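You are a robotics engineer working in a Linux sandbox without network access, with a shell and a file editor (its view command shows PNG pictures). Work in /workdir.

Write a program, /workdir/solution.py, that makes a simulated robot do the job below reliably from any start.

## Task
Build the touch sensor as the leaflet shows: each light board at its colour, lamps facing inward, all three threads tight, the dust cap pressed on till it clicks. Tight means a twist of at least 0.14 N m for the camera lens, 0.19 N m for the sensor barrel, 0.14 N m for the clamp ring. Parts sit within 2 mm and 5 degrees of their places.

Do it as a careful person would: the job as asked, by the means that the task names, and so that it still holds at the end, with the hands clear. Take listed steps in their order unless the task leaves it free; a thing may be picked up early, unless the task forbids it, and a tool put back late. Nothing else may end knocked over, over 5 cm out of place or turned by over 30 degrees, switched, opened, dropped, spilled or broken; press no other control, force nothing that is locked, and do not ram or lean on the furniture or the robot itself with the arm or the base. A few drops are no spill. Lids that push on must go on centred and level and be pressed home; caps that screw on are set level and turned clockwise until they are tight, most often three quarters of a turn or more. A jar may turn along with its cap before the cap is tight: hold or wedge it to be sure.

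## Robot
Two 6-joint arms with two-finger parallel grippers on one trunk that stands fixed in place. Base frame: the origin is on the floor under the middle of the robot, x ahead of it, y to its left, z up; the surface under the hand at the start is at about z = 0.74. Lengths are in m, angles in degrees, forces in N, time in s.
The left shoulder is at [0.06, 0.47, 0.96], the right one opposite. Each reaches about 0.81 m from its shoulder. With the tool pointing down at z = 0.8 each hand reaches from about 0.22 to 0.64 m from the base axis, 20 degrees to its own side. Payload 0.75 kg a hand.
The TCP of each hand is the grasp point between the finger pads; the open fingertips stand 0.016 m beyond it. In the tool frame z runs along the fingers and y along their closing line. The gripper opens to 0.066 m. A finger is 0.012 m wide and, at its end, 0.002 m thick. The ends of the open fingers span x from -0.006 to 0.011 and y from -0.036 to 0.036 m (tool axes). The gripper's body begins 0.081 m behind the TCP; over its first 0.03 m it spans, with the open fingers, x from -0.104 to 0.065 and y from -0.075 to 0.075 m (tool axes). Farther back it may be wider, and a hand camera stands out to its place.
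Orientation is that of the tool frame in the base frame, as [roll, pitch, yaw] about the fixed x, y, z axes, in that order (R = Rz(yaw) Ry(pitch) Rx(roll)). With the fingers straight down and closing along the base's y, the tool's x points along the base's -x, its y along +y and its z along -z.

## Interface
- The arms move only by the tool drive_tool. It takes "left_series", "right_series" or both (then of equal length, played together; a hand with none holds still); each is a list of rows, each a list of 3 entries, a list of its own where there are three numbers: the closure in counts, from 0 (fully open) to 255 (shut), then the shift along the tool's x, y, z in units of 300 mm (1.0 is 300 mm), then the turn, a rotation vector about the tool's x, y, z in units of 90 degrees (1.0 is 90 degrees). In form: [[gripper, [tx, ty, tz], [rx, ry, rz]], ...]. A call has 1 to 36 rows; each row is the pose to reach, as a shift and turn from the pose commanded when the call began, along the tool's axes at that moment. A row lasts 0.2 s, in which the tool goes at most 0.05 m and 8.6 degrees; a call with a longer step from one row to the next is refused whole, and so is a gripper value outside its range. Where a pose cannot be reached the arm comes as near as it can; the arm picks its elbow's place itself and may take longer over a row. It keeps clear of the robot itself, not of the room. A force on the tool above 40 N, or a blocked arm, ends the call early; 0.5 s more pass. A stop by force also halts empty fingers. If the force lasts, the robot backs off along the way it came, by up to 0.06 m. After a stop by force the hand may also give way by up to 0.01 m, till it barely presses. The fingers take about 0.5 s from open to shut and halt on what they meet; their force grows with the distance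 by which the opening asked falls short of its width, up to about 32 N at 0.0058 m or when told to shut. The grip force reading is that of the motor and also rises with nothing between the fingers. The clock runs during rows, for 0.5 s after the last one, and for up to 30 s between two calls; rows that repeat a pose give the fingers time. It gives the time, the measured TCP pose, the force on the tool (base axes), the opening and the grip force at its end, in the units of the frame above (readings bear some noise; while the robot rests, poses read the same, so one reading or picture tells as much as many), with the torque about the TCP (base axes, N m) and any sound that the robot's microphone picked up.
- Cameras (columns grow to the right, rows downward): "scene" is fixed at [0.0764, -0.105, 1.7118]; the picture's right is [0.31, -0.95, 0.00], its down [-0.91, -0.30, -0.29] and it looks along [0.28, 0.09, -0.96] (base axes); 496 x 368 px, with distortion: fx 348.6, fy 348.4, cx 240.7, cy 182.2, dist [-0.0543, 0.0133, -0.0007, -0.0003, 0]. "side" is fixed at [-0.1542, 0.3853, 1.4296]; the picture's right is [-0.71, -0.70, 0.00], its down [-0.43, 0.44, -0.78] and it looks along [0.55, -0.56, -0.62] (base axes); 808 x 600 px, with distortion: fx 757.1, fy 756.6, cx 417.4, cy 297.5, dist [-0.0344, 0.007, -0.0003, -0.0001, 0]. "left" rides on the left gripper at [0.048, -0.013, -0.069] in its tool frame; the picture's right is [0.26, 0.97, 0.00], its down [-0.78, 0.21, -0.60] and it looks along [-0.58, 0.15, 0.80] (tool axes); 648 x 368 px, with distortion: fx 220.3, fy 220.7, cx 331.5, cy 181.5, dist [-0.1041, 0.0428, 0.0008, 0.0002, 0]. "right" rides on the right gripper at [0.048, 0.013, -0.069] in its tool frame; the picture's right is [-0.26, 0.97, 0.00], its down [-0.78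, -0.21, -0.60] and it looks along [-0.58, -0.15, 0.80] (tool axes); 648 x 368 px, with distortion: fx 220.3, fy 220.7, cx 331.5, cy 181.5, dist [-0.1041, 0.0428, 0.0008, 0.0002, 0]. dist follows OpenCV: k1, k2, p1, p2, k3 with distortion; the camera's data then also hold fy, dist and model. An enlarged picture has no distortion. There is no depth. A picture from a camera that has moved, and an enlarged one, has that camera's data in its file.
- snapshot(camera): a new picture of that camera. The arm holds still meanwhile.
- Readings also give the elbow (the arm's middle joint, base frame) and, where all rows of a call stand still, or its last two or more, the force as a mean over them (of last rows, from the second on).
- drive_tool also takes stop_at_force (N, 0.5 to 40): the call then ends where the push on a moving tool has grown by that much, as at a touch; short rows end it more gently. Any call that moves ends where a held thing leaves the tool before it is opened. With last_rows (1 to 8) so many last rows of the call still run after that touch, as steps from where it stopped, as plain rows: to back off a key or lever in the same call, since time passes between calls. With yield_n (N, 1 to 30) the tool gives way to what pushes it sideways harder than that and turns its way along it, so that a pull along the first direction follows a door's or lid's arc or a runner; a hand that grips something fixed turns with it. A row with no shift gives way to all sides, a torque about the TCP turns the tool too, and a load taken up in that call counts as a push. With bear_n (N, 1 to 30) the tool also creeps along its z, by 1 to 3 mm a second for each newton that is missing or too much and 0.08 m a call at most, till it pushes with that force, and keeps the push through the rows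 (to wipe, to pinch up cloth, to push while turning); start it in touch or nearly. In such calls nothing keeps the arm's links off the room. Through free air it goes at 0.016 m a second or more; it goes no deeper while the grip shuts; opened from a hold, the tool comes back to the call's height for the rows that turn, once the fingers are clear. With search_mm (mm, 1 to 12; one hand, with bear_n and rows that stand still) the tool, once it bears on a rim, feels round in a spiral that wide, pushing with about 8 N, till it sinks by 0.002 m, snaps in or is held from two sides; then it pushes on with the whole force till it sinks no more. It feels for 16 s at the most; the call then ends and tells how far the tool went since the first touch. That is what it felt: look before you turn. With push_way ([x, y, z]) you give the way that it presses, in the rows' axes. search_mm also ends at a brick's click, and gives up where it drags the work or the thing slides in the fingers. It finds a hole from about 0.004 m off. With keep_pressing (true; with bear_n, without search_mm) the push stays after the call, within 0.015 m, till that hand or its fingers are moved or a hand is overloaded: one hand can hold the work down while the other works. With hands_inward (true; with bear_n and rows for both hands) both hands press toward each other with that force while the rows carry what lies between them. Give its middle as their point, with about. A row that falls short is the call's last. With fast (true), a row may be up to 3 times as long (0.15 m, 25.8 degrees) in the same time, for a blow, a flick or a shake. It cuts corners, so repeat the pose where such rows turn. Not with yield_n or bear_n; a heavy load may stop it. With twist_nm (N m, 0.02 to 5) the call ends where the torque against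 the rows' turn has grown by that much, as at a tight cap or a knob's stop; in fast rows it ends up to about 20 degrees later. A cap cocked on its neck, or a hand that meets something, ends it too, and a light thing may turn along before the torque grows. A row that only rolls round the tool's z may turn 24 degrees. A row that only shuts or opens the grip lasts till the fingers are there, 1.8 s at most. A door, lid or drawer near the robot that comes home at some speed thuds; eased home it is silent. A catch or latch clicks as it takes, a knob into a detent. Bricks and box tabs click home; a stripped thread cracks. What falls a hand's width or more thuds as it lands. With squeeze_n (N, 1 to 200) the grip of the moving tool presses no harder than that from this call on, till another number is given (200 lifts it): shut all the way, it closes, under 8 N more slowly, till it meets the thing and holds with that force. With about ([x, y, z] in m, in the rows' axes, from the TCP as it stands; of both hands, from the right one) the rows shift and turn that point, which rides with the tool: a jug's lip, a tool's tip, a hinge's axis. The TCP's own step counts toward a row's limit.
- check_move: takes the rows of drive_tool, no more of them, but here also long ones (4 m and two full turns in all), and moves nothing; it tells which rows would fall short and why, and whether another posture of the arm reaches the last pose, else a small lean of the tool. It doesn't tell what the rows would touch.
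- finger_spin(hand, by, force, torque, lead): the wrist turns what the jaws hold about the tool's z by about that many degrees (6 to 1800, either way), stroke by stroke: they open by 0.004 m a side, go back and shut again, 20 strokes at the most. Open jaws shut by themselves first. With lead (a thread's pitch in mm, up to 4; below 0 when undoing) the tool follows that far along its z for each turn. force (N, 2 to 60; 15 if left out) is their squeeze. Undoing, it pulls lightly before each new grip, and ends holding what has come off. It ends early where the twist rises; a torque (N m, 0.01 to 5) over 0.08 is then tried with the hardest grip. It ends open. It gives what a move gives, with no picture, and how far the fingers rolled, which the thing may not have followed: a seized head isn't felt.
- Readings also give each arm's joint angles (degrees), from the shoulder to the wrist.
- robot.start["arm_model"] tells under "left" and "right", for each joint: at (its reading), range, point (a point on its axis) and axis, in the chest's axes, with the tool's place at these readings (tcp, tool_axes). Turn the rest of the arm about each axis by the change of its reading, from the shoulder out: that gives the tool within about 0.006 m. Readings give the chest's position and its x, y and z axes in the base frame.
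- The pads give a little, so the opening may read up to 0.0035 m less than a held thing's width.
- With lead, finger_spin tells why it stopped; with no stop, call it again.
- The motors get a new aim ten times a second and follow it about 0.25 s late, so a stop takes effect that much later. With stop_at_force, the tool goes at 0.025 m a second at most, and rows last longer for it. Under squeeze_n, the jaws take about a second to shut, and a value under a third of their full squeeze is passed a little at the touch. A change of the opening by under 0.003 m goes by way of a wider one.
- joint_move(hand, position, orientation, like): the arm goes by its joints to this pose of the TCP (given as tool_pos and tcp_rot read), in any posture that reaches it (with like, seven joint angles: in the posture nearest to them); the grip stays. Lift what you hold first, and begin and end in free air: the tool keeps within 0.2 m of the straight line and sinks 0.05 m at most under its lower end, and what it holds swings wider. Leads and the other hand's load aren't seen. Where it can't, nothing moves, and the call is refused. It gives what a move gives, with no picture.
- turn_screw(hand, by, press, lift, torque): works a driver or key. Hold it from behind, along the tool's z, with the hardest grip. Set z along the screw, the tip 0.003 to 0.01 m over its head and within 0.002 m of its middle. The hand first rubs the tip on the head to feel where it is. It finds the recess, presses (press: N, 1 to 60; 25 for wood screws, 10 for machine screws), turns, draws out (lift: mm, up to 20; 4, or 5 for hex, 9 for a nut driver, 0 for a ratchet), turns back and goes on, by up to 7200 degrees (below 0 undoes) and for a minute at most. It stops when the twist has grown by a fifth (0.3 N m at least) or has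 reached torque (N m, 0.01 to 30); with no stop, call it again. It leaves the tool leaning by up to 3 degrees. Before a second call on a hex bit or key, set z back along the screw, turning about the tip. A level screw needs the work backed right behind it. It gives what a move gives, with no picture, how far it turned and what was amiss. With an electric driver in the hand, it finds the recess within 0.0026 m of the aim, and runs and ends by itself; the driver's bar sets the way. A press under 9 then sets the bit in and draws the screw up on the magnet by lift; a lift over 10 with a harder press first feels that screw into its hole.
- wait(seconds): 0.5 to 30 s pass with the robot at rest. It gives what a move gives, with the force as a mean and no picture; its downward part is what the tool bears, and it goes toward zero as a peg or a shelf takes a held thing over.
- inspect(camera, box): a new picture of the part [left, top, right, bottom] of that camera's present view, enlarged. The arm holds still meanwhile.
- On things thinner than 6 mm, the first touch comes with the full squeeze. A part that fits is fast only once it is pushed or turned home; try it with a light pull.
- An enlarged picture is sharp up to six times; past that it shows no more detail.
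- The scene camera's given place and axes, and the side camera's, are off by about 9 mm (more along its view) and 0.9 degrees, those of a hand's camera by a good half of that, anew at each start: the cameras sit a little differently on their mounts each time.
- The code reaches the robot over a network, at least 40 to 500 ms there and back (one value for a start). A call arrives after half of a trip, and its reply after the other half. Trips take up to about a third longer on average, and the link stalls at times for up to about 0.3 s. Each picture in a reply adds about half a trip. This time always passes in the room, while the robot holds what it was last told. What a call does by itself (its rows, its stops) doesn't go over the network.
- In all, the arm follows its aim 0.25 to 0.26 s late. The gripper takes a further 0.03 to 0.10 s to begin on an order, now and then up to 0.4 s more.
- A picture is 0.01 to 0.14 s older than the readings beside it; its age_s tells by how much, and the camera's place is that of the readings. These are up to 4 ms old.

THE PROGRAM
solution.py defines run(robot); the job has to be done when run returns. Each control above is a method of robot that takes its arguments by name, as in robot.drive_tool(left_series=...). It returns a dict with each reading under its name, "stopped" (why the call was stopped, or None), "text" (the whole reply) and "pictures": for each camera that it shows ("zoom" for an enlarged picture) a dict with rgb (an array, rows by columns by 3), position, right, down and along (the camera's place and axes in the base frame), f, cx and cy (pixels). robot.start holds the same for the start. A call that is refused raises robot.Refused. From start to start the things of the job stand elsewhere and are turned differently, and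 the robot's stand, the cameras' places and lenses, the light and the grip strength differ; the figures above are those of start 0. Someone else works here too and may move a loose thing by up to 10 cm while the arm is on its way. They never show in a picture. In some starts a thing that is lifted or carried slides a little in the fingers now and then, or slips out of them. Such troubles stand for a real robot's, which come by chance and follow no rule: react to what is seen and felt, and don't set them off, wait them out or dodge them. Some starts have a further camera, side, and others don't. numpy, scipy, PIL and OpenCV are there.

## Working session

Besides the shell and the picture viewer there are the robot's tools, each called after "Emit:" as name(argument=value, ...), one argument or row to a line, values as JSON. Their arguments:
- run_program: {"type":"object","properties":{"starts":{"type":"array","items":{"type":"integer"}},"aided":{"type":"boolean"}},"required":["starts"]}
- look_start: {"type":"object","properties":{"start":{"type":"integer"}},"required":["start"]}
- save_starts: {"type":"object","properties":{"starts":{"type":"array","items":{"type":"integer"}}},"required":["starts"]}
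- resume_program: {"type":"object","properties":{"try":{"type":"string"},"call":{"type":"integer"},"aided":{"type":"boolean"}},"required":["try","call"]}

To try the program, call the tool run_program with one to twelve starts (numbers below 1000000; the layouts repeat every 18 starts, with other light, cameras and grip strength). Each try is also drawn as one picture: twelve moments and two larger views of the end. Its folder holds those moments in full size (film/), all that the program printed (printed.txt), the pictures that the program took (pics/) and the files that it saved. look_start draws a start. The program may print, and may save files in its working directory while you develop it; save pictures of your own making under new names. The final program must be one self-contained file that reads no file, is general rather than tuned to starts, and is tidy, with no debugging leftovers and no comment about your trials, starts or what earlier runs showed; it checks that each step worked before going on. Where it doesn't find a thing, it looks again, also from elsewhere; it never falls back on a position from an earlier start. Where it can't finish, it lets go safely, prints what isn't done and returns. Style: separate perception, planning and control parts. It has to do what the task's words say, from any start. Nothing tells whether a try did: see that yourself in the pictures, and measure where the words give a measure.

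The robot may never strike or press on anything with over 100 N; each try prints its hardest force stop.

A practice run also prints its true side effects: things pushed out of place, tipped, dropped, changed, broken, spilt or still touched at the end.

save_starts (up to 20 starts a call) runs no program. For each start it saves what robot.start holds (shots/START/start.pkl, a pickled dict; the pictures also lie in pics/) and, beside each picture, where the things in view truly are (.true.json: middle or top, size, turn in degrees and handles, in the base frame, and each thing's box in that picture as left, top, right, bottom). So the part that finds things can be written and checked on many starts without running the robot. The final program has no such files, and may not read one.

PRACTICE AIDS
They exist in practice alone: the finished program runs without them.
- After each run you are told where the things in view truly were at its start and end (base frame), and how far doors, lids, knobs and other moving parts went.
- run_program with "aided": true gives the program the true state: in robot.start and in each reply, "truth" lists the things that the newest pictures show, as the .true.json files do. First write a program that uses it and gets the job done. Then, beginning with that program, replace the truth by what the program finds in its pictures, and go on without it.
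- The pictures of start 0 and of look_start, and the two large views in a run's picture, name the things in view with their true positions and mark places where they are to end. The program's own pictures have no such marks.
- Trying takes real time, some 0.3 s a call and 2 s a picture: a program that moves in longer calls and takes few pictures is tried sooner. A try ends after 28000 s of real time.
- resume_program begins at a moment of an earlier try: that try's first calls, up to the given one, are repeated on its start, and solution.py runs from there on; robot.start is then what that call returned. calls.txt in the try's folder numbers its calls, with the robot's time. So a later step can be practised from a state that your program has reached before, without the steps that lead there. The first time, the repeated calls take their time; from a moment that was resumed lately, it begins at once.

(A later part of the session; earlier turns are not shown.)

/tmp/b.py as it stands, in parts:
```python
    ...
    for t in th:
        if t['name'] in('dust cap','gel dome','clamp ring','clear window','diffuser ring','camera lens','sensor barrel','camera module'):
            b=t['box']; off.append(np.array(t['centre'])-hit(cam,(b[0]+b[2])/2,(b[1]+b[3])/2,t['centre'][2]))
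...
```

```bash
cd /workdir; sed -i "s/        if t\['name'\] in(/        if 'box' in t and t['name'] in(/" /tmp/b.py; python3 /tmp/b.py | tail -26
```

```text
5 [0.448 0.003] rel rack [ 0.106 -0.147] off [0.003 0.   ] L,R 0.607 0.612 | red 0.464 0.638 | worst 0.628
      module:0.73/0.63 lens:0.57/0.74 ring:0.33/0.84 barrel:0.53/0.66 window:0.52/0.54 dome:0.73/0.35 ring:0.62/0.45 cap:0.71/0.53
6 [0.543 0.05 ] rel rack [ 0.101 -0.15 ] off [-0.011 -0.013] L,R 0.64 0.709 | red 0.497 0.73 | worst 0.698
      module:0.48/0.95 lens:0.49/0.68 ring:0.47/0.87 barrel:0.56/0.81 window:0.62/0.54 dome:0.75/0.54 ring:0.74/0.70 cap:0.82/0.66
7 [0.449 0.   ] rel rack [ 0.107 -0.15 ] off [ 0.004 -0.022] L,R 0.61 0.61 | red 0.464 0.638 | worst 0.631
      module:0.53/0.51 lens:0.60/0.46 ring:0.46/0.70 barrel:0.69/0.36 window:0.59/0.72 dome:0.59/0.54 ring:0.74/0.50 cap:0.70/0.63
8 [ 0.499 -0.002] rel rack [ 0.107 -0.152] off [ 0.01  -0.004] L,R 0.644 0.642 | red 0.496 0.661 | worst 0.688
      module:0.60/0.51 lens:0.81/0.48 ring:0.72/0.69 barrel:0.71/0.47 window:0.54/0.61 dome:0.77/0.39 ring:0.61/0.75 cap:0.78/0.56
9 [0.449 0.099] rel rack [ 0.107 -0.151] off [ 0.001 -0.009] L,R 0.537 0.689 | red 0.389 0.729 | worst 0.601
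      module:0.38/0.84 lens:0.49/0.65 ring:0.69/0.60 barrel:0.44/0.64 window:0.56/0.56 dome:0.63/0.48 ring:0.50/0.79 cap:0.68/0.53
10 [0.555 0.059] rel rack [ 0.113 -0.141] off [0.012 0.002] L,R 0.643 0.725 | red 0.497 0.73 | worst 0.682
      module:0.59/0.81 lens:0.67/0.87 ring:0.56/0.84 barrel:0.41/0.90 window:0.41/0.76 dome:0.73/0.56 ring:0.59/0.63 cap:0.84/0.68
11 [0.446 0.052] rel rack [ 0.104 -0.148] off [-0.006 -0.003] L,R 0.569 0.649 | red 0.425 0.683 | worst 0.668
      module:0.38/0.81 lens:0.67/0.71 ring:0.45/0.70 barrel:0.38/0.88 window:0.63/0.41 dome:0.68/0.46 ring:0.64/0.55 cap:0.76/0.51
12 [0.448 0.003] rel rack [ 0.106 -0.147] off [-0.003  0.005] L,R 0.607 0.612 | red 0.464 0.638 | worst 0.591
      module:0.75/0.37 lens:0.77/0.59 ring:0.54/0.55 barrel:0.53/0.75 window:0.74/0.44 dome:0.68/0.38 ring:0.64/0.51 cap:0.81/0.49
13 [ 0.45  -0.001] rel rack [ 0.108 -0.151] off [-0.009 -0.011] L,R 0.611 0.61 | red 0.464 0.638 | worst 0.639
      module:0.40/0.84 lens:0.71/0.41 ring:0.54/0.53 barrel:0.46/0.74 window:0.68/0.64 dome:0.70/0.53 ring:0.66/0.47 cap:0.75/0.44
14 [0.503 0.102] rel rack [ 0.111 -0.148] off [-0.008 -0.001] L,R 0.576 0.724 | red 0.427 0.75 | worst 0.638
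      module:0.65/0.47 lens:0.48/0.79 ring:0.54/0.87 barrel:0.58/0.82 window:0.46/0.86 dome:0.76/0.55 ring:0.70/0.62 cap:0.64/0.75
15 [0.445 0.   ] rel rack [ 0.103 -0.15 ] off [0.023 0.006] L,R 0.607 0.608 | red 0.464 0.638 | worst 0.558
      module:0.65/0.45 lens:0.60/0.49 ring:0.51/0.54 barrel:0.33/0.81 window:0.56/0.56 dome:0.73/0.42 ring:0.50/0.66 cap:0.67/0.51
16 [0.449 0.004] rel rack [ 0.107 -0.146] off [0.009 0.008] L,R 0.607 0.613 | red 0.464 0.638 | worst 0.603
      module:0.75/0.60 lens:0.64/0.54 ring:0.52/0.59 barrel:0.56/0.68 window:0.82/0.54 dome:0.44/0.73 ring:0.66/0.43 cap:0.69/0.52
17 [ 0.447 -0.002] rel rack [ 0.105 -0.152] off [-0.006 -0.028] L,R 0.61 0.607 | red 0.464 0.638 | worst 0.589
      module:0.66/0.53 lens:0.74/0.58 ring:0.45/0.80 barrel:0.59/0.73 window:0.51/0.55 dome:0.66/0.42 ring:0.76/0.44 cap:0.79/0.56
```

```bash
mkdir -p /workdir/dev; cd /workdir; cat > dev/lib.py <<'E'
import numpy as np, cv2, pickle
from scipy.spatial.transform import Rotation as Rot
def T(R=np.eye(3),p=(0,0,0)):
    M=np.eye(4); M[:3,:3]=R; M[:3,3]=p; return M
inv=np.linalg.inv
def rv(v): return Rot.from_rotvec(v).as_matrix()
def lg(R): return Rot.from_matrix(R).as_rotvec()
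def lean_R(az,lean):
    a,l=np.radians([az,lean])
    z=np.array([np.sin(l)*np.cos(a),np.sin(l)*np.sin(a),-np.cos(l)])
    x=-np.array([np.cos(l)*np.cos(a),np.cos(l)*np.sin(a),np.sin(l)])
    return np.c_[x,np.cross(z,x),z]
def rpose(r,h): return T(Rot.from_euler('xyz',r[h+'_tcp_rot'],degrees=True).as_matrix(),r[h+'_tool_pos'])
def campose(c): return T(np.c_[c['right'],c['down'],c['along']],c['position'])
def proj(cam,p):
    d=np.asarray(p)-cam['position']
    z=d@cam['along']
    x,y=(d@cam['right'])/z,(d@cam['down'])/z
    if 'dist' in cam:
        k1,k2,p1,p2,k3=cam['dist']; r2=x*x+y*y
        s=1+k1*r2+k2*r2*r2
        x,y=x*s+2*p1*x*y+p2*(r2+2*x*x),y*s+p1*(r2+2*y*y)+2*p2*x*y
    return np.stack([cam['cx']+cam['f']*x, cam['cy']+cam.get('fy',cam['f'])*y],-1)
class Kin:
    def __init__(s,start,h):
        m=start['arm_model'][h]; k=[0,1,3,4,5,6]
        c=np.array(start['chest position'])
        s.q0=np.radians(np.array(m['at'])[k]); s.ax=np.array(m['axis'])[k]; s.ax/=np.linalg.norm(s.ax,axis=1)[:,None]
        s.pt=np.array(m['point'])[k]+c
        s.rng=np.radians(np.array(m['range'])[k])
        s.T0=T(Rot.from_matrix(np.array(m['tool_axes']).T).as_matrix(),np.array(m['tcp'])+c)
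    def fk(s,q,jac=False):
        M=np.eye(4); A=[];P=[]
        for a,p,d in zip(s.ax,s.pt,q-s.q0):
            A.append(M[:3,:3]@a); P.append(M[:3,:3]@p+M[:3,3])
            R=rv(a*d); M=M@T(R,p-R@p)
        M=M@s.T0
        if not jac: return M
        A=np.array(A);P=np.array(P)
        return M,np.r_[np.cross(A,M[:3,3]-P).T,A.T]
    def ik(s,M,q):
        q=np.array(q,float)
        for i in range(60):
            F,J=s.fk(q,True)
            e=np.r_[M[:3,3]-F[:3,3],lg(M[:3,:3]@F[:3,:3].T)]
            if np.abs(e).max()<1e-7: break
            d=np.linalg.solve(J.T@J+1e-6*np.eye(6),J.T@e)
            q+=d*min(1,0.3/np.abs(d).max())
        return q
def jq(r,h): return np.radians(np.array(r[h+'_joint angles'])[[0,1,3,4,5,6]])
class Dev:
    def __init__(s,robot):
        s.r=robot; s.last=robot.start; s.log=[]
        s.cmd={h:rpose(robot.start,h) for h in('left','right')}; s.g={'left':0,'right':0}
        s.rec('start',robot.start)
    def rec(s,what,r,**k):
        if 'left_tool_pos' in r: s.last=r
        s.log.append(dict(what=what,r={a:b for a,b in r.items() if a!='pictures'},last={a:b for a,b in s.last.items() if a!='pictures'},pics=r.get('pictures',{}),cmd={h:c.copy() for h,c in s.cmd.items()},**k))
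        if r.get('stopped'): print('STOPPED',what,r['stopped'])
        return r
    def jm(s,h,M):
        r=s.r.joint_move(hand=h,position=list(M[:3,3]),orientation=list(Rot.from_matrix(M[:3,:3]).as_euler('xyz',degrees=True)))
        s.cmd[h]=M.copy(); return s.rec('jm',r,h=h)
    def rows(s,h,Ms,g=None,**k):
        if g is not None: s.g[h]=g
        rows=[]
        for M in Ms:
            D=inv(s.cmd[h])@M
            rows.append([s.g[h],list(D[:3,3]/.3),list(lg(D[:3,:3])/(np.pi/2))])
        r=s.r.drive_tool(**{h+'_series':rows},**k)
        s.cmd[h]=Ms[-1].copy(); return s.rec('drive',r,h=h,k=k)
    def line(s,h,M,g=None,step=.03,astep=7,hold=0,**k):
        C=s.cmd[h]; d=M[:3,3]-C[:3,3]; w=lg(M[:3,:3]@C[:3,:3].T)
        n=int(max(1,np.ceil(np.linalg.norm(d)/step),np.ceil(np.degrees(np.linalg.norm(w))/astep)))
        Ms=[T(rv(w*i/n)@C[:3,:3],C[:3,3]+d*i/n) for i in range(1,n+1)]+[M]*hold
        for i in range(0,len(Ms),36): r=s.rows(h,Ms[i:i+36],g,**k)
        return r
    def snap(s,c,tag=''): return s.rec('snap',s.r.snapshot(camera=c),c=c,tag=tag)['pictures'][c]
    def zoom(s,c,box,tag=''): return s.rec('zoom',s.r.inspect(camera=c,box=[int(b) for b in box]),c=c,box=box,tag=tag)['pictures']['zoom']
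    def wait(s,t): return s.rec('wait',s.r.wait(seconds=t))
    def save(s): pickle.dump(s.log,open('log.pkl','wb'))
E
cat > solution.py <<'E'
import sys; sys.path.insert(0,'/workdir/dev')
from lib import *
def zat(d,c,p,h,tag=''):
    cam=d.r.start['pictures'][c]
    u,v=proj(cam,p); H,W=cam['rgb'].shape[:2]
    k=max(cam['f']*h/np.linalg.norm(np.array(p)-cam['position']),W/12)
    return d.zoom(c,[max(0,u-k),max(0,v-k*H/W),min(W,u+k),min(H,v+k*H/W)],tag)
def run(robot):
    d=Dev(robot)
    try: go(d)
    finally: d.save()
def go(d):
    d.jm('left',T(lean_R(0,0),[.3,.45,1.05]))
    h='right'
    # gripper shape
    for az,l in ((45,0),(-45,0),(135,0)):
        P=np.array([.3,-.15,.9])
        d.line(h,T(lean_R(az,l),P))
        zat(d,'side',P+[0,0,.07],.17,'shape')
    d.line(h,T(lean_R(45,0),P))
    B=np.array([.5,-.05,.765])
    for az,l,dz in ((45,25,.08),(45,25,.04),(0,25,.04),(90,25,.04),(45,12,.04),(45,35,.04)):
        d.line(h,T(lean_R(az,l),B+[0,0,dz]),hold=2)
        print(d.last['right_tool_pos'],d.last['right_tcp_rot'],d.last['right_joint angles'],d.last['right_wrist_force'])
        d.snap(h); d.zoom(h,[170,90,490,272])
    zat(d,'side',B+[0,0,.07],.17,'shape')
    d.line(h,T(lean_R(45,25),B+[0,0,.05]),hold=2)
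    for ax in range(3):
        for sgn,n in ((1,10),(-1,20),(1,10)):
            for i in range(n):
                M=d.cmd[h].copy(); M[ax,3]+=sgn*.001
                d.rows(h,[M])
    for i in range(4): d.wait(2)
E
```

```text
(no output)
```

Emit:
run_program(
  starts=[0],
)

```text
start 0: the program ran to its end; ended at 153 s after 152 calls; force stops 0; side effects: none; picture: runs/004_start0/film.png
truly, at the start (base frame, m): camera module middle [0.388, 0.206, 0.751], turned 84.0 degrees; diffuser ring middle [0.431, -0.028, 0.746], turned 125.0 degrees; red light board middle [0.392, 0.052, 0.76], turned -90.0 degrees; green light board middle [0.392, 0.148, 0.76], turned -90.0 degrees; blue light board middle [0.392, 0.1, 0.76], turned -90.0 degrees; clear window middle [0.569, -0.029, 0.746], turned 2.0 degrees; gel dome middle [0.313, -0.251, 0.749], turned 27.0 degrees; camera lens middle [0.381, -0.262, 0.746], turned -161.0 degrees; sensor barrel middle [0.461, 0.134, 0.761], turned 140.0 degrees; clamp ring middle [0.415, -0.098, 0.749], turned -83.0 degrees; dust cap middle [0.462, -0.182, 0.749], turned 97.0 degrees; tennis ball middle [0.573, 0.205, 0.777], turned -90.0 degrees; orange lead middle [0.396, 0.35, 0.743]; orange plug middle [0.494, 0.308, 0.746], turned -90.0 degrees; sensor leaflet middle [0.76, -0.06, 0.873], turned -81.0 degrees; white cloth tray middle [0.558, -0.475, 0.757], turned -90.0 degrees
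truly, at the end (base frame, m): camera module middle [0.388, 0.206, 0.751], turned 84.0 degrees; diffuser ring middle [0.431, -0.028, 0.746], turned 125.0 degrees; red light board middle [0.392, 0.052, 0.76], turned -90.0 degrees; green light board middle [0.392, 0.148, 0.76], turned -90.0 degrees; blue light board middle [0.392, 0.1, 0.76], turned -90.0 degrees; clear window middle [0.569, -0.029, 0.746], turned 2.0 degrees; gel dome middle [0.313, -0.251, 0.749], turned 27.0 degrees; camera lens middle [0.381, -0.262, 0.746], turned -161.0 degrees; sensor barrel middle [0.461, 0.134, 0.761], turned 140.0 degrees; clamp ring middle [0.415, -0.098, 0.749], turned -83.0 degrees; dust cap middle [0.462, -0.182, 0.749], turned 97.0 degrees; sensor leaflet middle [0.76, -0.06, 0.873], turned -81.0 degrees; tennis ball middle [0.573, 0.205, 0.777], turned -90.0 degrees; green lead middle [0.396, 0.493, 0.743]; orange lead middle [0.396, 0.35, 0.743]; green plug middle [0.495, 0.451, 0.747], turned -90.0 degrees
[0.4983, -0.0509, 0.8485] [-179.9, 24.9, -134.9] [43.5, 41.9, 0.0, 70.4, 0.8, 42.8, -2.0] [-14.6, -11.5, 2.8]
[0.5009, -0.0484, 0.8135] [-179.9, 25.6, -134.9] [43.5, 45.4, 0.0, 71.2, 0.9, 37.8, -2.2] [2.1, 3.7, 4.9]
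[0.5015, -0.0504, 0.8096] [179.4, 25.3, 179.8] [49.6, 51.0, 0.0, 60.9, -23.5, 53.1, 61.4] [-12.2, -17.7, 1.8]
[0.4992, -0.0486, 0.8091] [-179.5, 25.0, -89.9] [37.6, 51.8, 0.0, 59.4, 23.7, 55.0, -63.9] [-18.9, -12.7, 1.8]
[0.5013, -0.0501, 0.8097] [179.8, 12.6, -135.1] [43.4, 54.0, 0.0, 52.2, 0.6, 61.3, -1.8] [-18.6, -18.5, 1.2]
[0.4959, -0.0513, 0.7877] [179.7, 33.1, -135.2] [43.5, 44.6, 0.0, 81.4, 2.9, 21.0, -3.9] [14.2, 15.1, -7.3]
```

```bash
cd /workdir; cat > dev/mont.py <<'E'
import sys,cv2,numpy as np
def mont(ims,cols,w=None,out='/workdir/v/a.png',labels=None):
    ims=[cv2.imread(i) if isinstance(i,str) else i for i in ims]
    w=w or ims[0].shape[1]; h=int(ims[0].shape[0]*w/ims[0].shape[1])
    ims=[cv2.resize(i,(w,h),interpolation=cv2.INTER_AREA if i.shape[1]>w else cv2.INTER_CUBIC) for i in ims]
    if labels:
        for i,l in zip(ims,labels): cv2.putText(i,str(l),(4,16),0,.5,(0,255,255),1)
    while len(ims)%cols: ims.append(np.zeros_like(ims[0]))
    cv2.imwrite(out,np.vstack([np.hstack(ims[i:i+cols]) for i in range(0,len(ims),cols)]))
if __name__=='__main__':
    mont(sys.argv[3:],int(sys.argv[1]),int(sys.argv[2]),labels=[f.split('/')[-1][:-4] for f in sys.argv[3:]])
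E
cd runs/004_start0/pics; ls *.png | tr '\n' ' '; Z=($(ls *zoom.png)); python3 /workdir/dev/mont.py 2 700 ${Z[0]} ${Z[1]} ${Z[2]} ${Z[9]}; cp /workdir/v/a.png /workdir/v/b.png;  python3 /workdir/dev/mont.py 2 648 $(ls *right.png | tail -6)
```

```text
000_left.png 000_right.png 000_scene.png 000_side.png 003_zoom.png 006_zoom.png 009_zoom.png 013_right.png 014_zoom.png 016_right.png 017_zoom.png 019_right.png 021_zoom.png 023_right.png 024_zoom.png 027_right.png 028_zoom.png 030_right.png 031_zoom.png 032_zoom.png 
```

View /workdir/v/b.png

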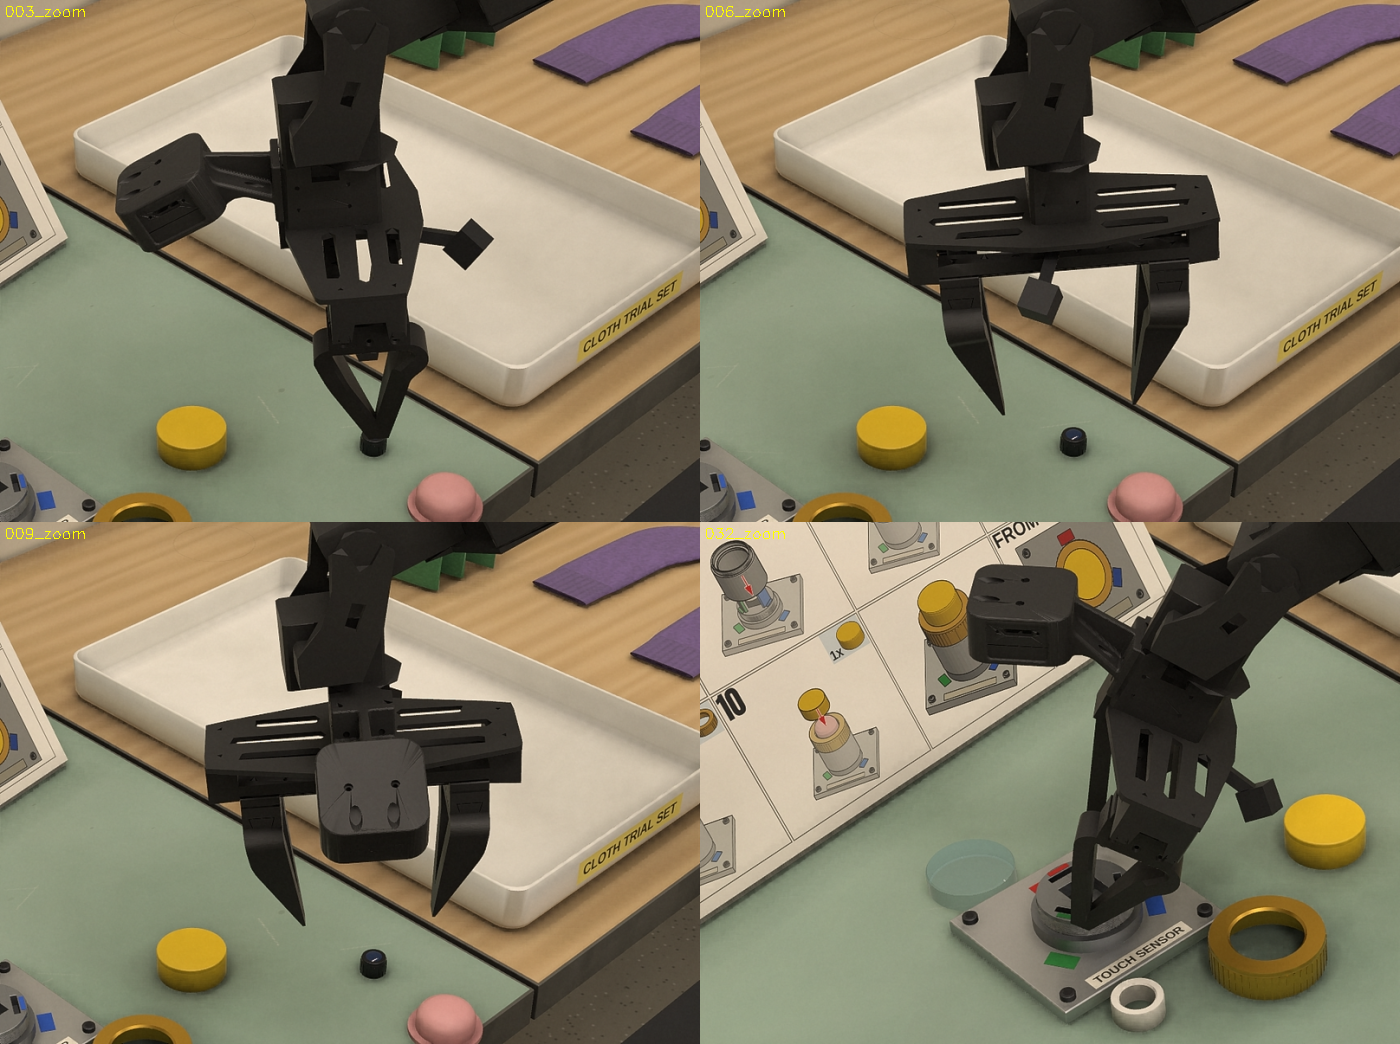

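View /workdir/v/a.png

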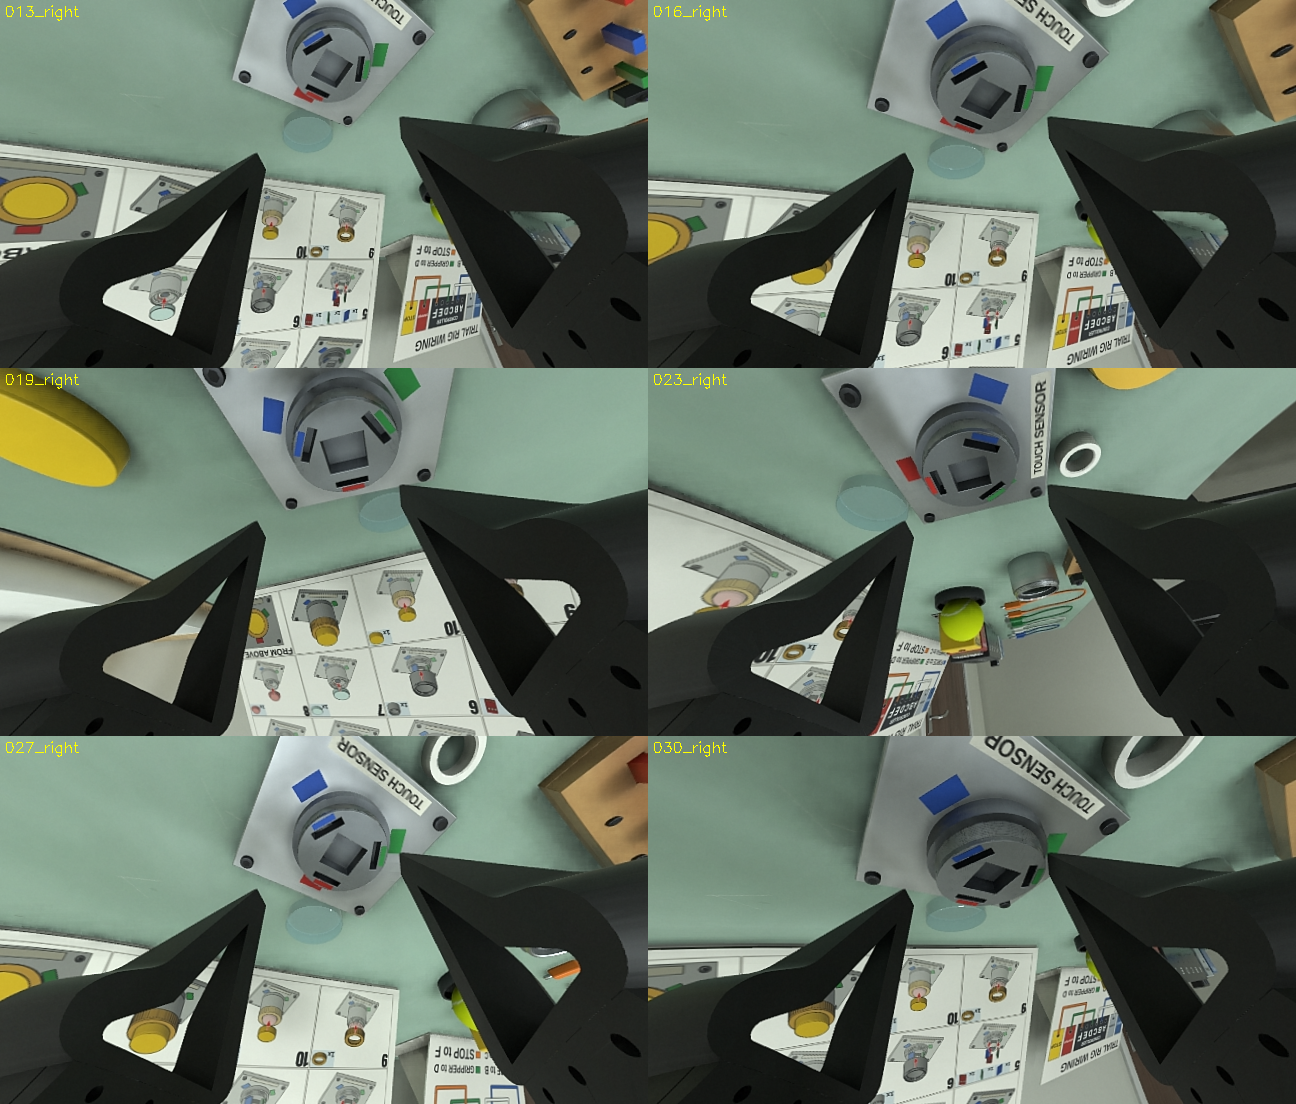

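```bash
cd /workdir; cat > /tmp/a.py <<'E'
import sys; sys.path.insert(0,'/workdir/dev')
from lib import *
np.set_printoptions(precision=2,suppress=True,linewidth=200)
L=pickle.load(open('runs/004_start0/log.pkl','rb'))
st=pickle.load(open('shots/0/start.pkl','rb')); K=Kin(st,'right'); h='right'
for i,e in enumerate(L):
    r=e['r']
    if 'right_tool_pos' not in r or (i>40 and i%2 and i<150): continue
    M=rpose(r,h); C=e['cmd'][h]; q=jq(r,h); qm=K.ik(M,q); qc=K.ik(C,q)
    print(i,e['what'],r['t'],'cmd',(C[:3,3]-[.5,-.05,.8])*1e3,'err',(M[:3,3]-C[:3,3])*1e3,'dq',np.degrees(qm-qc),'F',r['right_wrist_force'],r['right_ft_torque'], 'fk %.2f'%np.abs(np.degrees(qm-q)).max())
E
python3 /tmp/a.py
```

```text
0 start 0.0 cmd [-104.1  -83.6  156.9] err [0. 0. 0.] dq [0. 0. 0. 0. 0. 0.] F [1.1, 0.4, 0.7] [-0.06, 0.01, 0.01] fk 0.09
1 jm 1.7 cmd [-104.1  -83.6  156.9] err [-0.1  0.1  0.1] dq [ 0.02 -0.   -0.01  0.    0.02  0.02] F [-4.0, -4.8, -3.0] [0.26, -0.29, 0.0] fk 0.08
2 drive 3.9 cmd [-200. -100.  100.] err [ 2.3 -1.5 -6.3] dq [-0.42  1.22 -0.47  0.06  0.36 -0.15] F [10.2, 12.6, -1.6] [-0.41, 0.16, 0.0] fk 0.08
4 drive 7.6 cmd [-200. -100.  100.] err [-0.4 -0.6 -6.1] dq [-0.01  0.88 -0.    0.01 -0.07 -0.41] F [2.5, 3.1, -5.3] [0.24, -0.28, 0.1] fk 0.06
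6 drive 13.7 cmd [-200. -100.  100.] err [-0.2 -1.  -4.9] dq [ 0.07  0.76 -0.09 -0.31  0.18  0.82] F [4.7, 5.3, -2.5] [-0.19, 0.22, -0.07] fk 0.06
8 drive 17.2 cmd [-200. -100.  100.] err [ 0.5 -0.4 -4.7] dq [ 0.07  0.72 -0.07 -0.37 -0.1  -0.26] F [1.1, 2.2, -4.7] [0.37, -0.17, 0.0] fk 0.06
9 drive 19.9 cmd [ 0.  0. 45.] err [-1.7 -0.9  3.5] dq [ 0.08 -0.62  0.41 -0.14  0.3   0.09] F [-14.6, -11.5, 2.8] [-0.21, 0.15, 0.03] fk 0.09
12 drive 21.9 cmd [0. 0. 5.] err [0.9 1.6 8.5] dq [ 0.08 -0.78 -0.11 -0.13  0.28  0.09] F [2.1, 3.7, 4.9] [-0.36, 0.3, 0.0] fk 0.06
15 drive 24.9 cmd [0. 0. 5.] err [ 1.5 -0.4  4.6] dq [-0.19 -0.68  0.5   0.08 -0.5  -0.1 ] F [-12.2, -17.7, 1.8] [0.39, -0.16, 0.14] fk 0.06
18 drive 29.1 cmd [0. 0. 5.] err [-0.8  1.4  4.1] dq [ 0.27 -0.62  0.39 -0.37 -0.3   0.44] F [-18.9, -12.7, 1.8] [0.11, -0.38, -0.14] fk 0.09
21 drive 32.2 cmd [0. 0. 5.] err [ 1.3 -0.1  4.7] dq [-0.17 -0.66  0.45  0.26 -0.38 -0.19] F [-18.6, -18.5, 1.2] [0.34, -0.28, -0.02] fk 0.06
24 drive 34.6 cmd [0. 0. 5.] err [ -4.1  -1.3 -17.3] dq [ 0.16  1.83 -0.52  0.09  0.59  0.19] F [14.2, 15.1, -7.3] [-0.32, 0.35, 0.02] fk 0.16
28 drive 36.9 cmd [ 0.  0. 15.] err [ 0.2 -0.4  4.4] dq [-0.02 -0.59  0.3  -0.09 -0.02 -0.22] F [-13.6, -13.7, 1.6] [0.35, -0.29, -0.06] fk 0.05
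29 drive 37.8 cmd [ 1.  0. 15.] err [0.2 0.3 4.5] dq [ 0.03 -0.5   0.12 -0.13  0.08 -0.14] F [-15.5, -14.8, 2.4] [0.34, -0.33, 0.01] fk 0.13
30 drive 38.6 cmd [ 2.  0. 15.] err [-0.5  0.6  4.2] dq [ 0.11 -0.53  0.24 -0.18 -0.01 -0.03] F [-14.8, -14.5, 2.3] [0.31, -0.27, 0.03] fk 0.08
31 drive 39.5 cmd [ 3.  0. 15.] err [-1.  1.  5.] dq [ 0.18 -0.63  0.25 -0.22  0.07  0.07] F [-15.8, -13.3, 2.0] [0.27, -0.32, 0.0] fk 0.06
32 drive 40.4 cmd [ 4.  0. 15.] err [-1.4  0.7  5. ] dq [ 0.18 -0.73  0.45 -0.22 -0.03  0.07] F [-13.0, -11.4, 2.6] [0.22, -0.27, -0.01] fk 0.06
33 drive 41.2 cmd [ 5.  0. 15.] err [-1.5  1.6  5. ] dq [ 0.26 -0.67  0.37 -0.27 -0.11  0.18] F [-16.0, -14.1, 1.9] [0.26, -0.37, -0.01] fk 0.10
34 drive 42.1 cmd [ 6.  0. 15.] err [-1.   1.3  4.9] dq [ 0.2  -0.63  0.31 -0.22 -0.09  0.09] F [-14.9, -13.9, 1.5] [0.23, -0.35, -0.03] fk 0.09
35 drive 43.0 cmd [ 7.  0. 15.] err [-1.8  1.3  5. ] dq [ 0.26 -0.75  0.54 -0.26 -0.19  0.17] F [-14.3, -13.5, 2.4] [0.25, -0.31, 0.01] fk 0.05
36 drive 43.9 cmd [ 8.  0. 15.] err [-1.5  1.2  5.1] dq [ 0.23 -0.73  0.48 -0.24 -0.15  0.12] F [-15.4, -13.7, 2.5] [0.26, -0.39, -0.04] fk 0.07
37 drive 44.7 cmd [ 9.  0. 15.] err [-1.4  1.   4.3] dq [ 0.2  -0.67  0.53 -0.22 -0.27  0.08] F [-15.2, -13.6, 1.4] [0.21, -0.36, -0.02] fk 0.04
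38 drive 45.6 cmd [10.  0. 15.] err [-1.   0.8  4.5] dq [ 0.16 -0.66  0.47 -0.19 -0.21  0.02] F [-16.7, -13.1, 1.8] [0.24, -0.33, 0.0] fk 0.07
39 drive 46.5 cmd [ 9.  0. 15.] err [0.1 0.9 4.5] dq [ 0.09 -0.48  0.12 -0.15 -0.04 -0.08] F [-8.5, -9.0, 1.7] [0.12, -0.17, 0.01] fk 0.04
40 drive 47.4 cmd [ 8.  0. 15.] err [1.2 0.9 4.4] dq [ 0.   -0.31 -0.19 -0.1   0.1  -0.18] F [-3.9, -4.2, 3.0] [0.08, -0.08, -0.01] fk 0.05
42 drive 49.1 cmd [ 6.  0. 15.] err [ 1.6 -0.1  1.4] dq [-0.1   0.09 -0.46 -0.06  0.37 -0.31] F [7.2, 4.8, 3.0] [-0.28, 0.36, -0.01] fk 0.11
44 drive 50.8 cmd [ 4.  0. 15.] err [ 0.8 -0.4 -1.5] dq [-0.06  0.35 -0.45 -0.1   0.4  -0.25] F [9.3, 8.1, 1.7] [-0.28, 0.4, 0.02] fk 0.07
46 drive 52.6 cmd [ 2.  0. 15.] err [ 0.5 -0.9 -4.1] dq [-0.07  0.63 -0.55 -0.11  0.51 -0.26] F [11.8, 9.1, 0.1] [-0.26, 0.39, 0.03] fk 0.08
48 drive 54.4 cmd [ 0.  0. 15.] err [ 1.  -1.2 -5.9] dq [-0.12  0.93 -0.81 -0.16  0.67 -0.17] F [11.4, 10.9, 0.0] [-0.27, 0.39, 0.01] fk 0.17
50 drive 56.1 cmd [-2.  0. 15.] err [ 0.3 -2.6 -9.5] dq [-0.17  1.14 -0.54 -0.13  0.49 -0.25] F [13.4, 10.2, -1.8] [-0.28, 0.38, -0.01] fk 0.10
52 drive 58.0 cmd [-4.  0. 15.] err [  0.   -2.4 -11.3] dq [-0.13  1.4  -0.71 -0.16  0.61 -0.19] F [12.8, 11.3, -3.2] [-0.3, 0.33, -0.01] fk 0.17
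54 drive 59.7 cmd [-6.  0. 15.] err [ -0.4  -3.3 -14.3] dq [-0.21  1.67 -0.68  0.05  0.61 -0.42] F [15.8, 13.5, -4.2] [-0.3, 0.34, -0.01] fk 0.15
56 drive 61.5 cmd [-8.  0. 15.] err [ -0.8  -3.6 -16.4] dq [-0.23  1.88 -0.69  0.16  0.62 -0.43] F [16.3, 14.9, -5.9] [-0.33, 0.33, 0.07] fk 0.10
58 drive 63.2 cmd [-10.   0.  15.] err [ -0.5  -3.2 -16.2] dq [-0.24  1.91 -0.75  0.28  0.55 -0.45] F [16.6, 14.8, -5.5] [-0.29, 0.35, 0.03] fk 0.08
60 drive 65.0 cmd [-8.  0. 15.] err [ -2.6  -3.1 -15.8] dq [-0.07  1.6  -0.23  0.16  0.34 -0.21] F [8.2, 7.8, -6.3] [-0.14, 0.14, -0.02] fk 0.09
62 drive 66.8 cmd [-6.  0. 15.] err [ -4.1  -2.8 -14.7] dq [ 0.06  1.23  0.31  0.08 -0.03 -0.02] F [-4.4, -3.4, -5.3] [0.12, -0.3, -0.03] fk 0.07
64 drive 68.6 cmd [-4.  0. 15.] err [ -3.3  -1.5 -11.3] dq [ 0.1   0.97  0.19  0.06 -0.06  0.03] F [-7.5, -5.9, -4.2] [0.24, -0.31, -0.01] fk 0.10
66 drive 70.3 cmd [-2.  0. 15.] err [-3.  -0.5 -7.9] dq [ 0.16  0.66  0.15  0.03 -0.01  0.11] F [-8.7, -8.5, -2.9] [0.26, -0.38, -0.02] fk 0.13
68 drive 72.1 cmd [ 0.  0. 15.] err [-2.5 -0.5 -5.1] dq [ 0.1   0.36  0.2   0.13  0.05 -0.11] F [-10.3, -9.1, -1.2] [0.26, -0.38, 0.0] fk 0.12
70 drive 73.8 cmd [ 0.  2. 15.] err [-1.1 -1.4 -2.4] dq [-0.08  0.08  0.23  0.26  0.1  -0.37] F [-10.5, -10.0, -0.6] [0.34, -0.3, 0.0] fk 0.13
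72 drive 75.5 cmd [ 0.  4. 15.] err [ 0.4 -2.   0.4] dq [-0.24 -0.2   0.28  0.38  0.03 -0.6 ] F [-11.9, -13.0, 0.7] [0.34, -0.25, -0.03] fk 0.12
74 drive 77.3 cmd [ 0.  6. 15.] err [ 1.7 -1.1  4. ] dq [-0.25 -0.43  0.08  0.33  0.05 -0.48] F [-12.9, -13.1, 1.3] [0.28, -0.23, -0.02] fk 0.06
76 drive 79.0 cmd [ 0.  8. 15.] err [ 0.8 -0.9  4.3] dq [-0.17 -0.61  0.41  0.28 -0.19 -0.37] F [-15.0, -15.1, 2.4] [0.33, -0.26, 0.0] fk 0.09
78 drive 80.8 cmd [ 0. 10. 15.] err [ 1.  -0.7  4.6] dq [-0.17 -0.58  0.29  0.28 -0.1  -0.36] F [-14.7, -15.5, 1.1] [0.34, -0.28, 0.02] fk 0.12
80 drive 82.5 cmd [ 0.  8. 15.] err [0.8 0.9 3.6] dq [-0.05 -0.19 -0.32  0.25  0.32 -0.32] F [5.1, 4.8, 2.8] [-0.27, 0.25, 0.0] fk 0.12
82 drive 84.3 cmd [ 0.  6. 15.] err [-0.2  2.   2. ] dq [ 0.12  0.06 -0.54  0.14  0.48 -0.09] F [5.4, 7.4, 2.8] [-0.3, 0.2, 0.02] fk 0.05
84 drive 86.0 cmd [ 0.  4. 15.] err [-0.3  1.8 -0.3] dq [ 0.11  0.33 -0.65  0.13  0.52 -0.09] F [7.2, 7.1, 1.4] [-0.37, 0.29, 0.02] fk 0.05
86 drive 87.8 cmd [ 0.  2. 15.] err [-0.7  1.3 -3. ] dq [ 0.11  0.61 -0.7   0.12  0.6  -0.09] F [8.0, 10.1, 1.0] [-0.36, 0.32, 0.0] fk 0.13
88 drive 89.6 cmd [ 0.  0. 15.] err [-1.5  1.3 -5.4] dq [ 0.18  0.87 -0.79 -0.01  0.72  0.17] F [11.1, 11.6, -1.0] [-0.37, 0.31, -0.02] fk 0.11
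90 drive 91.3 cmd [ 0. -2. 15.] err [-1.9  0.8 -8.4] dq [ 0.16  1.13 -0.73  0.06  0.6   0.01] F [11.0, 12.2, -1.5] [-0.32, 0.28, 0.0] fk 0.09
92 drive 93.0 cmd [ 0. -4. 15.] err [ -2.3   0.4 -10.5] dq [ 0.16  1.32 -0.71  0.05  0.59  0.02] F [11.8, 11.7, -2.9] [-0.36, 0.29, -0.02] fk 0.09
94 drive 94.8 cmd [ 0. -6. 15.] err [ -2.9  -0.5 -13.9] dq [ 0.14  1.6  -0.61  0.04  0.51 -0.01] F [14.8, 14.7, -3.7] [-0.4, 0.27, 0.04] fk 0.12
96 drive 96.5 cmd [ 0. -8. 15.] err [ -2.7  -0.3 -14.7] dq [ 0.11  1.79 -0.82  0.21  0.64 -0.17] F [15.6, 14.0, -4.8] [-0.31, 0.27, 0.01] fk 0.11
98 drive 98.3 cmd [  0. -10.  15.] err [ -3.7  -0.5 -17.3] dq [ 0.17  1.98 -0.69  0.15  0.52 -0.08] F [15.2, 14.5, -5.9] [-0.33, 0.26, 0.04] fk 0.08
100 drive 100.0 cmd [ 0. -8. 15.] err [ -3.4  -2.5 -16.8] dq [-0.02  1.72 -0.28  0.28  0.38 -0.35] F [7.0, 7.3, -5.8] [-0.04, 0.03, -0.01] fk 0.11
102 drive 101.8 cmd [ 0. -6. 15.] err [ -2.2  -3.4 -14.6] dq [-0.18  1.4  -0.06  0.42  0.17 -0.61] F [-3.3, -4.3, -5.2] [0.34, -0.27, -0.01] fk 0.18
104 drive 103.5 cmd [ 0. -4. 15.] err [ -2.9  -4.3 -13.7] dq [-0.15  1.04  0.47  0.19 -0.11 -0.31] F [-5.1, -4.6, -5.7] [0.29, -0.3, 0.01] fk 0.16
106 drive 105.2 cmd [ 0. -2. 15.] err [-1.3 -3.2 -9. ] dq [-0.2   0.75  0.16  0.31  0.11 -0.53] F [-6.8, -6.3, -4.1] [0.33, -0.27, 0.0] fk 0.04
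108 drive 107.0 cmd [ 0.  0. 15.] err [-1.1 -2.5 -6.5] dq [-0.16  0.52  0.12  0.29  0.17 -0.48] F [-8.0, -9.0, -2.5] [0.33, -0.26, -0.01] fk 0.15
110 drive 108.8 cmd [ 0.  0. 17.] err [-1.2 -2.4 -8.1] dq [-0.15  0.68  0.16  0.29 -0.03 -0.46] F [-4.0, -3.7, -2.8] [0.26, -0.31, -0.04] fk 0.06
112 drive 110.5 cmd [ 0.  0. 19.] err [-1.5 -2.2 -9.4] dq [-0.11  0.83  0.11  0.26 -0.03 -0.4 ] F [-3.9, -5.3, -3.4] [0.3, -0.33, 0.02] fk 0.06
114 drive 112.2 cmd [ 0.  0. 21.] err [ -1.8  -2.6 -11. ] dq [-0.12  0.93  0.22  0.26 -0.15 -0.41] F [1.5, 0.6, -5.2] [0.34, -0.28, -0.01] fk 0.09
116 drive 114.0 cmd [ 0.  0. 23.] err [ -2.1  -2.8 -12.7] dq [-0.11  1.11  0.16  0.24 -0.07 -0.39] F [-2.3, -3.8, -5.1] [0.33, -0.29, -0.02] fk 0.08
118 drive 115.7 cmd [ 0.  0. 25.] err [ -2.2  -2.7 -14.3] dq [-0.09  1.31  0.1   0.23 -0.1  -0.36] F [1.0, 0.5, -5.1] [0.34, -0.26, 0.01] fk 0.11
120 drive 117.5 cmd [ 0.  0. 23.] err [ -2.2  -2.5 -11.8] dq [-0.07  1.1  -0.03  0.21  0.24 -0.33] F [4.2, 3.6, -4.7] [0.04, 0.03, 0.0] fk 0.14
122 drive 119.2 cmd [ 0.  0. 21.] err [-2.1 -2.5 -9.6] dq [-0.08  0.86 -0.    0.22  0.35 -0.34] F [4.5, 3.5, -2.1] [-0.25, 0.37, 0.02] fk 0.12
124 drive 121.0 cmd [ 0.  0. 19.] err [-1.7 -2.2 -7. ] dq [-0.09  0.62 -0.02  0.23  0.41 -0.36] F [0.1, 0.9, -0.3] [-0.3, 0.36, 0.01] fk 0.10
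126 drive 122.7 cmd [ 0.  0. 17.] err [-1.4 -1.8 -4.6] dq [-0.1   0.44 -0.15  0.3   0.62 -0.51] F [-3.2, -3.5, 0.5] [-0.29, 0.36, 0.03] fk 0.06
128 drive 124.5 cmd [ 0.  0. 15.] err [-0.7 -0.7 -2.1] dq [-0.07  0.25 -0.2   0.3   0.45 -0.48] F [1.5, 2.2, 1.8] [-0.3, 0.33, 0.05] fk 0.07
130 drive 126.2 cmd [ 0.  0. 13.] err [-0.2 -0.5 -0. ] dq [-0.09  0.1  -0.32  0.32  0.63 -0.51] F [1.1, 0.4, 1.4] [-0.26, 0.32, -0.01] fk 0.08
132 drive 128.0 cmd [ 0.  0. 11.] err [ 0.  -0.2  2. ] dq [-0.08 -0.12 -0.25  0.33  0.58 -0.51] F [-1.4, -1.4, 2.4] [-0.31, 0.31, 0.05] fk 0.08
134 drive 129.7 cmd [0. 0. 9.] err [0.1 0.2 4. ] dq [-0.06 -0.3  -0.3   0.31  0.71 -0.48] F [-5.7, -6.1, 3.5] [-0.28, 0.33, 0.04] fk 0.07
136 drive 131.4 cmd [0. 0. 7.] err [1.6 1.3 6.4] dq [-0.05 -0.41 -0.43  0.18  0.45 -0.36] F [2.5, 1.9, 5.1] [-0.34, 0.33, 0.06] fk 0.06
138 drive 133.2 cmd [0. 0. 5.] err [1.6 1.3 7.9] dq [-0.05 -0.56 -0.46  0.18  0.63 -0.36] F [-1.6, -2.3, 5.0] [-0.34, 0.35, 0.08] fk 0.06
140 drive 134.9 cmd [0. 0. 7.] err [1.5 1.3 5.6] dq [-0.05 -0.35 -0.39  0.18  0.34 -0.35] F [-3.0, -3.7, 3.7] [-0.04, 0.08, 0.04] fk 0.07
142 drive 136.7 cmd [0. 0. 9.] err [1.2 1.4 3.2] dq [-0.02 -0.14 -0.28  0.16  0.03 -0.32] F [-3.3, -3.3, 1.2] [0.21, -0.14, 0.02] fk 0.12
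144 drive 138.4 cmd [ 0.  0. 11.] err [1.  1.2 0.9] dq [-0.02  0.07 -0.24  0.16 -0.13 -0.32] F [1.5, 1.2, 0.9] [0.23, -0.32, 0.05] fk 0.11
146 drive 140.1 cmd [ 0.  0. 13.] err [ 0.1  0.2 -1.7] dq [-0.06  0.26 -0.17  0.33  0.02 -0.5 ] F [-1.7, -2.5, -0.2] [0.29, -0.37, -0.01] fk 0.08
148 drive 141.8 cmd [ 0.  0. 15.] err [ 0.   0.  -3.8] dq [-0.07  0.47 -0.16  0.33 -0.1  -0.51] F [2.0, 2.1, -2.3] [0.28, -0.3, 0.06] fk 0.07
150 wait 147.2 cmd [ 0.  0. 15.] err [-0.3 -0.3 -3.9] dq [-0.07  0.44 -0.12  0.33 -0.01 -0.5 ] F [2.2, 1.6, -2.0] [0.18, -0.22, -0.01] fk 0.07
151 wait 149.9 cmd [ 0.  0. 15.] err [-0.4 -0.4 -4. ] dq [-0.07  0.42 -0.06  0.33 -0.05 -0.5 ] F [0.7, 0.2, -1.7] [0.18, -0.2, 0.03] fk 0.07
152 wait 152.5 cmd [ 0.  0. 15.] err [-0.5 -0.5 -3.9] dq [-0.07  0.43 -0.14  0.32  0.11 -0.5 ] F [1.4, 1.1, -0.9] [0.19, -0.19, 0.02] fk 0.10
```

```bash
cd /workdir; python3 dev/mont.py 2 972 runs/004_start0/pics/0{14,17,21,24,28,31}_zoom.png; cat > /tmp/a.py <<'E'
import sys; sys.path.insert(0,'/workdir/dev')
from lib import *
np.set_printoptions(precision=3,suppress=True,linewidth=200)
L=pickle.load(open('runs/004_start0/log.pkl','rb'))
st=pickle.load(open('shots/0/start.pkl','rb')); K=Kin(st,'right'); h='right'
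D=[];Tq=[]
for e in L[28:]:
    r=e['r']
    if 'right_tool_pos' not in r: continue
    M=rpose(r,h); C=e['cmd'][h]; q=jq(r,h); qm=K.ik(M,q); qc=K.ik(C,q)
    J=K.fk(qm,True)[1]
    D.append(qm-qc); Tq.append(J.T@np.r_[r['right_wrist_force'],r['right_ft_torque']])
D=np.array(D);Tq=np.array(Tq)
for j in range(6):
    p=np.polyfit(Tq[:,j],D[:,j],1); print(j,'kp',1/p[0],'sag deg',np.degrees(p[1]),'tau range',Tq[:,j].min(),Tq[:,j].max(),'res',np.degrees(np.std(D[:,j]-np.polyval(p,Tq[:,j]))))
E
python3 /tmp/a.py
```

```text
0 kp 323.84170924462063 sag deg -0.021317801793771084 tau range -1.1324999996848624 1.14546000004475 res 0.09688679363475151
1 kp 529.018393757822 sag deg 0.45519560112123536 tau range -3.096952783897602 4.095209477351918 res 0.743695940060842
2 kp 542.6844344181143 sag deg -0.18373975851958657 tau range -5.015097396283745 5.694960789572296 res 0.1465237152326377
3 kp -195.78767017185032 sag deg 0.1384418845907572 tau range -0.2096546735510236 0.20569990101727928 res 0.17552255142007753
4 kp -562.937392536876 sag deg 0.24553011888933512 tau range -3.2923268349594523 3.3181616385947277 res 0.21055029157609392
5 kp -43.181703376117525 sag deg -0.2858446449208962 tau range -0.0730050626424062 0.07352852647007649 res 0.19878108402277364
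```

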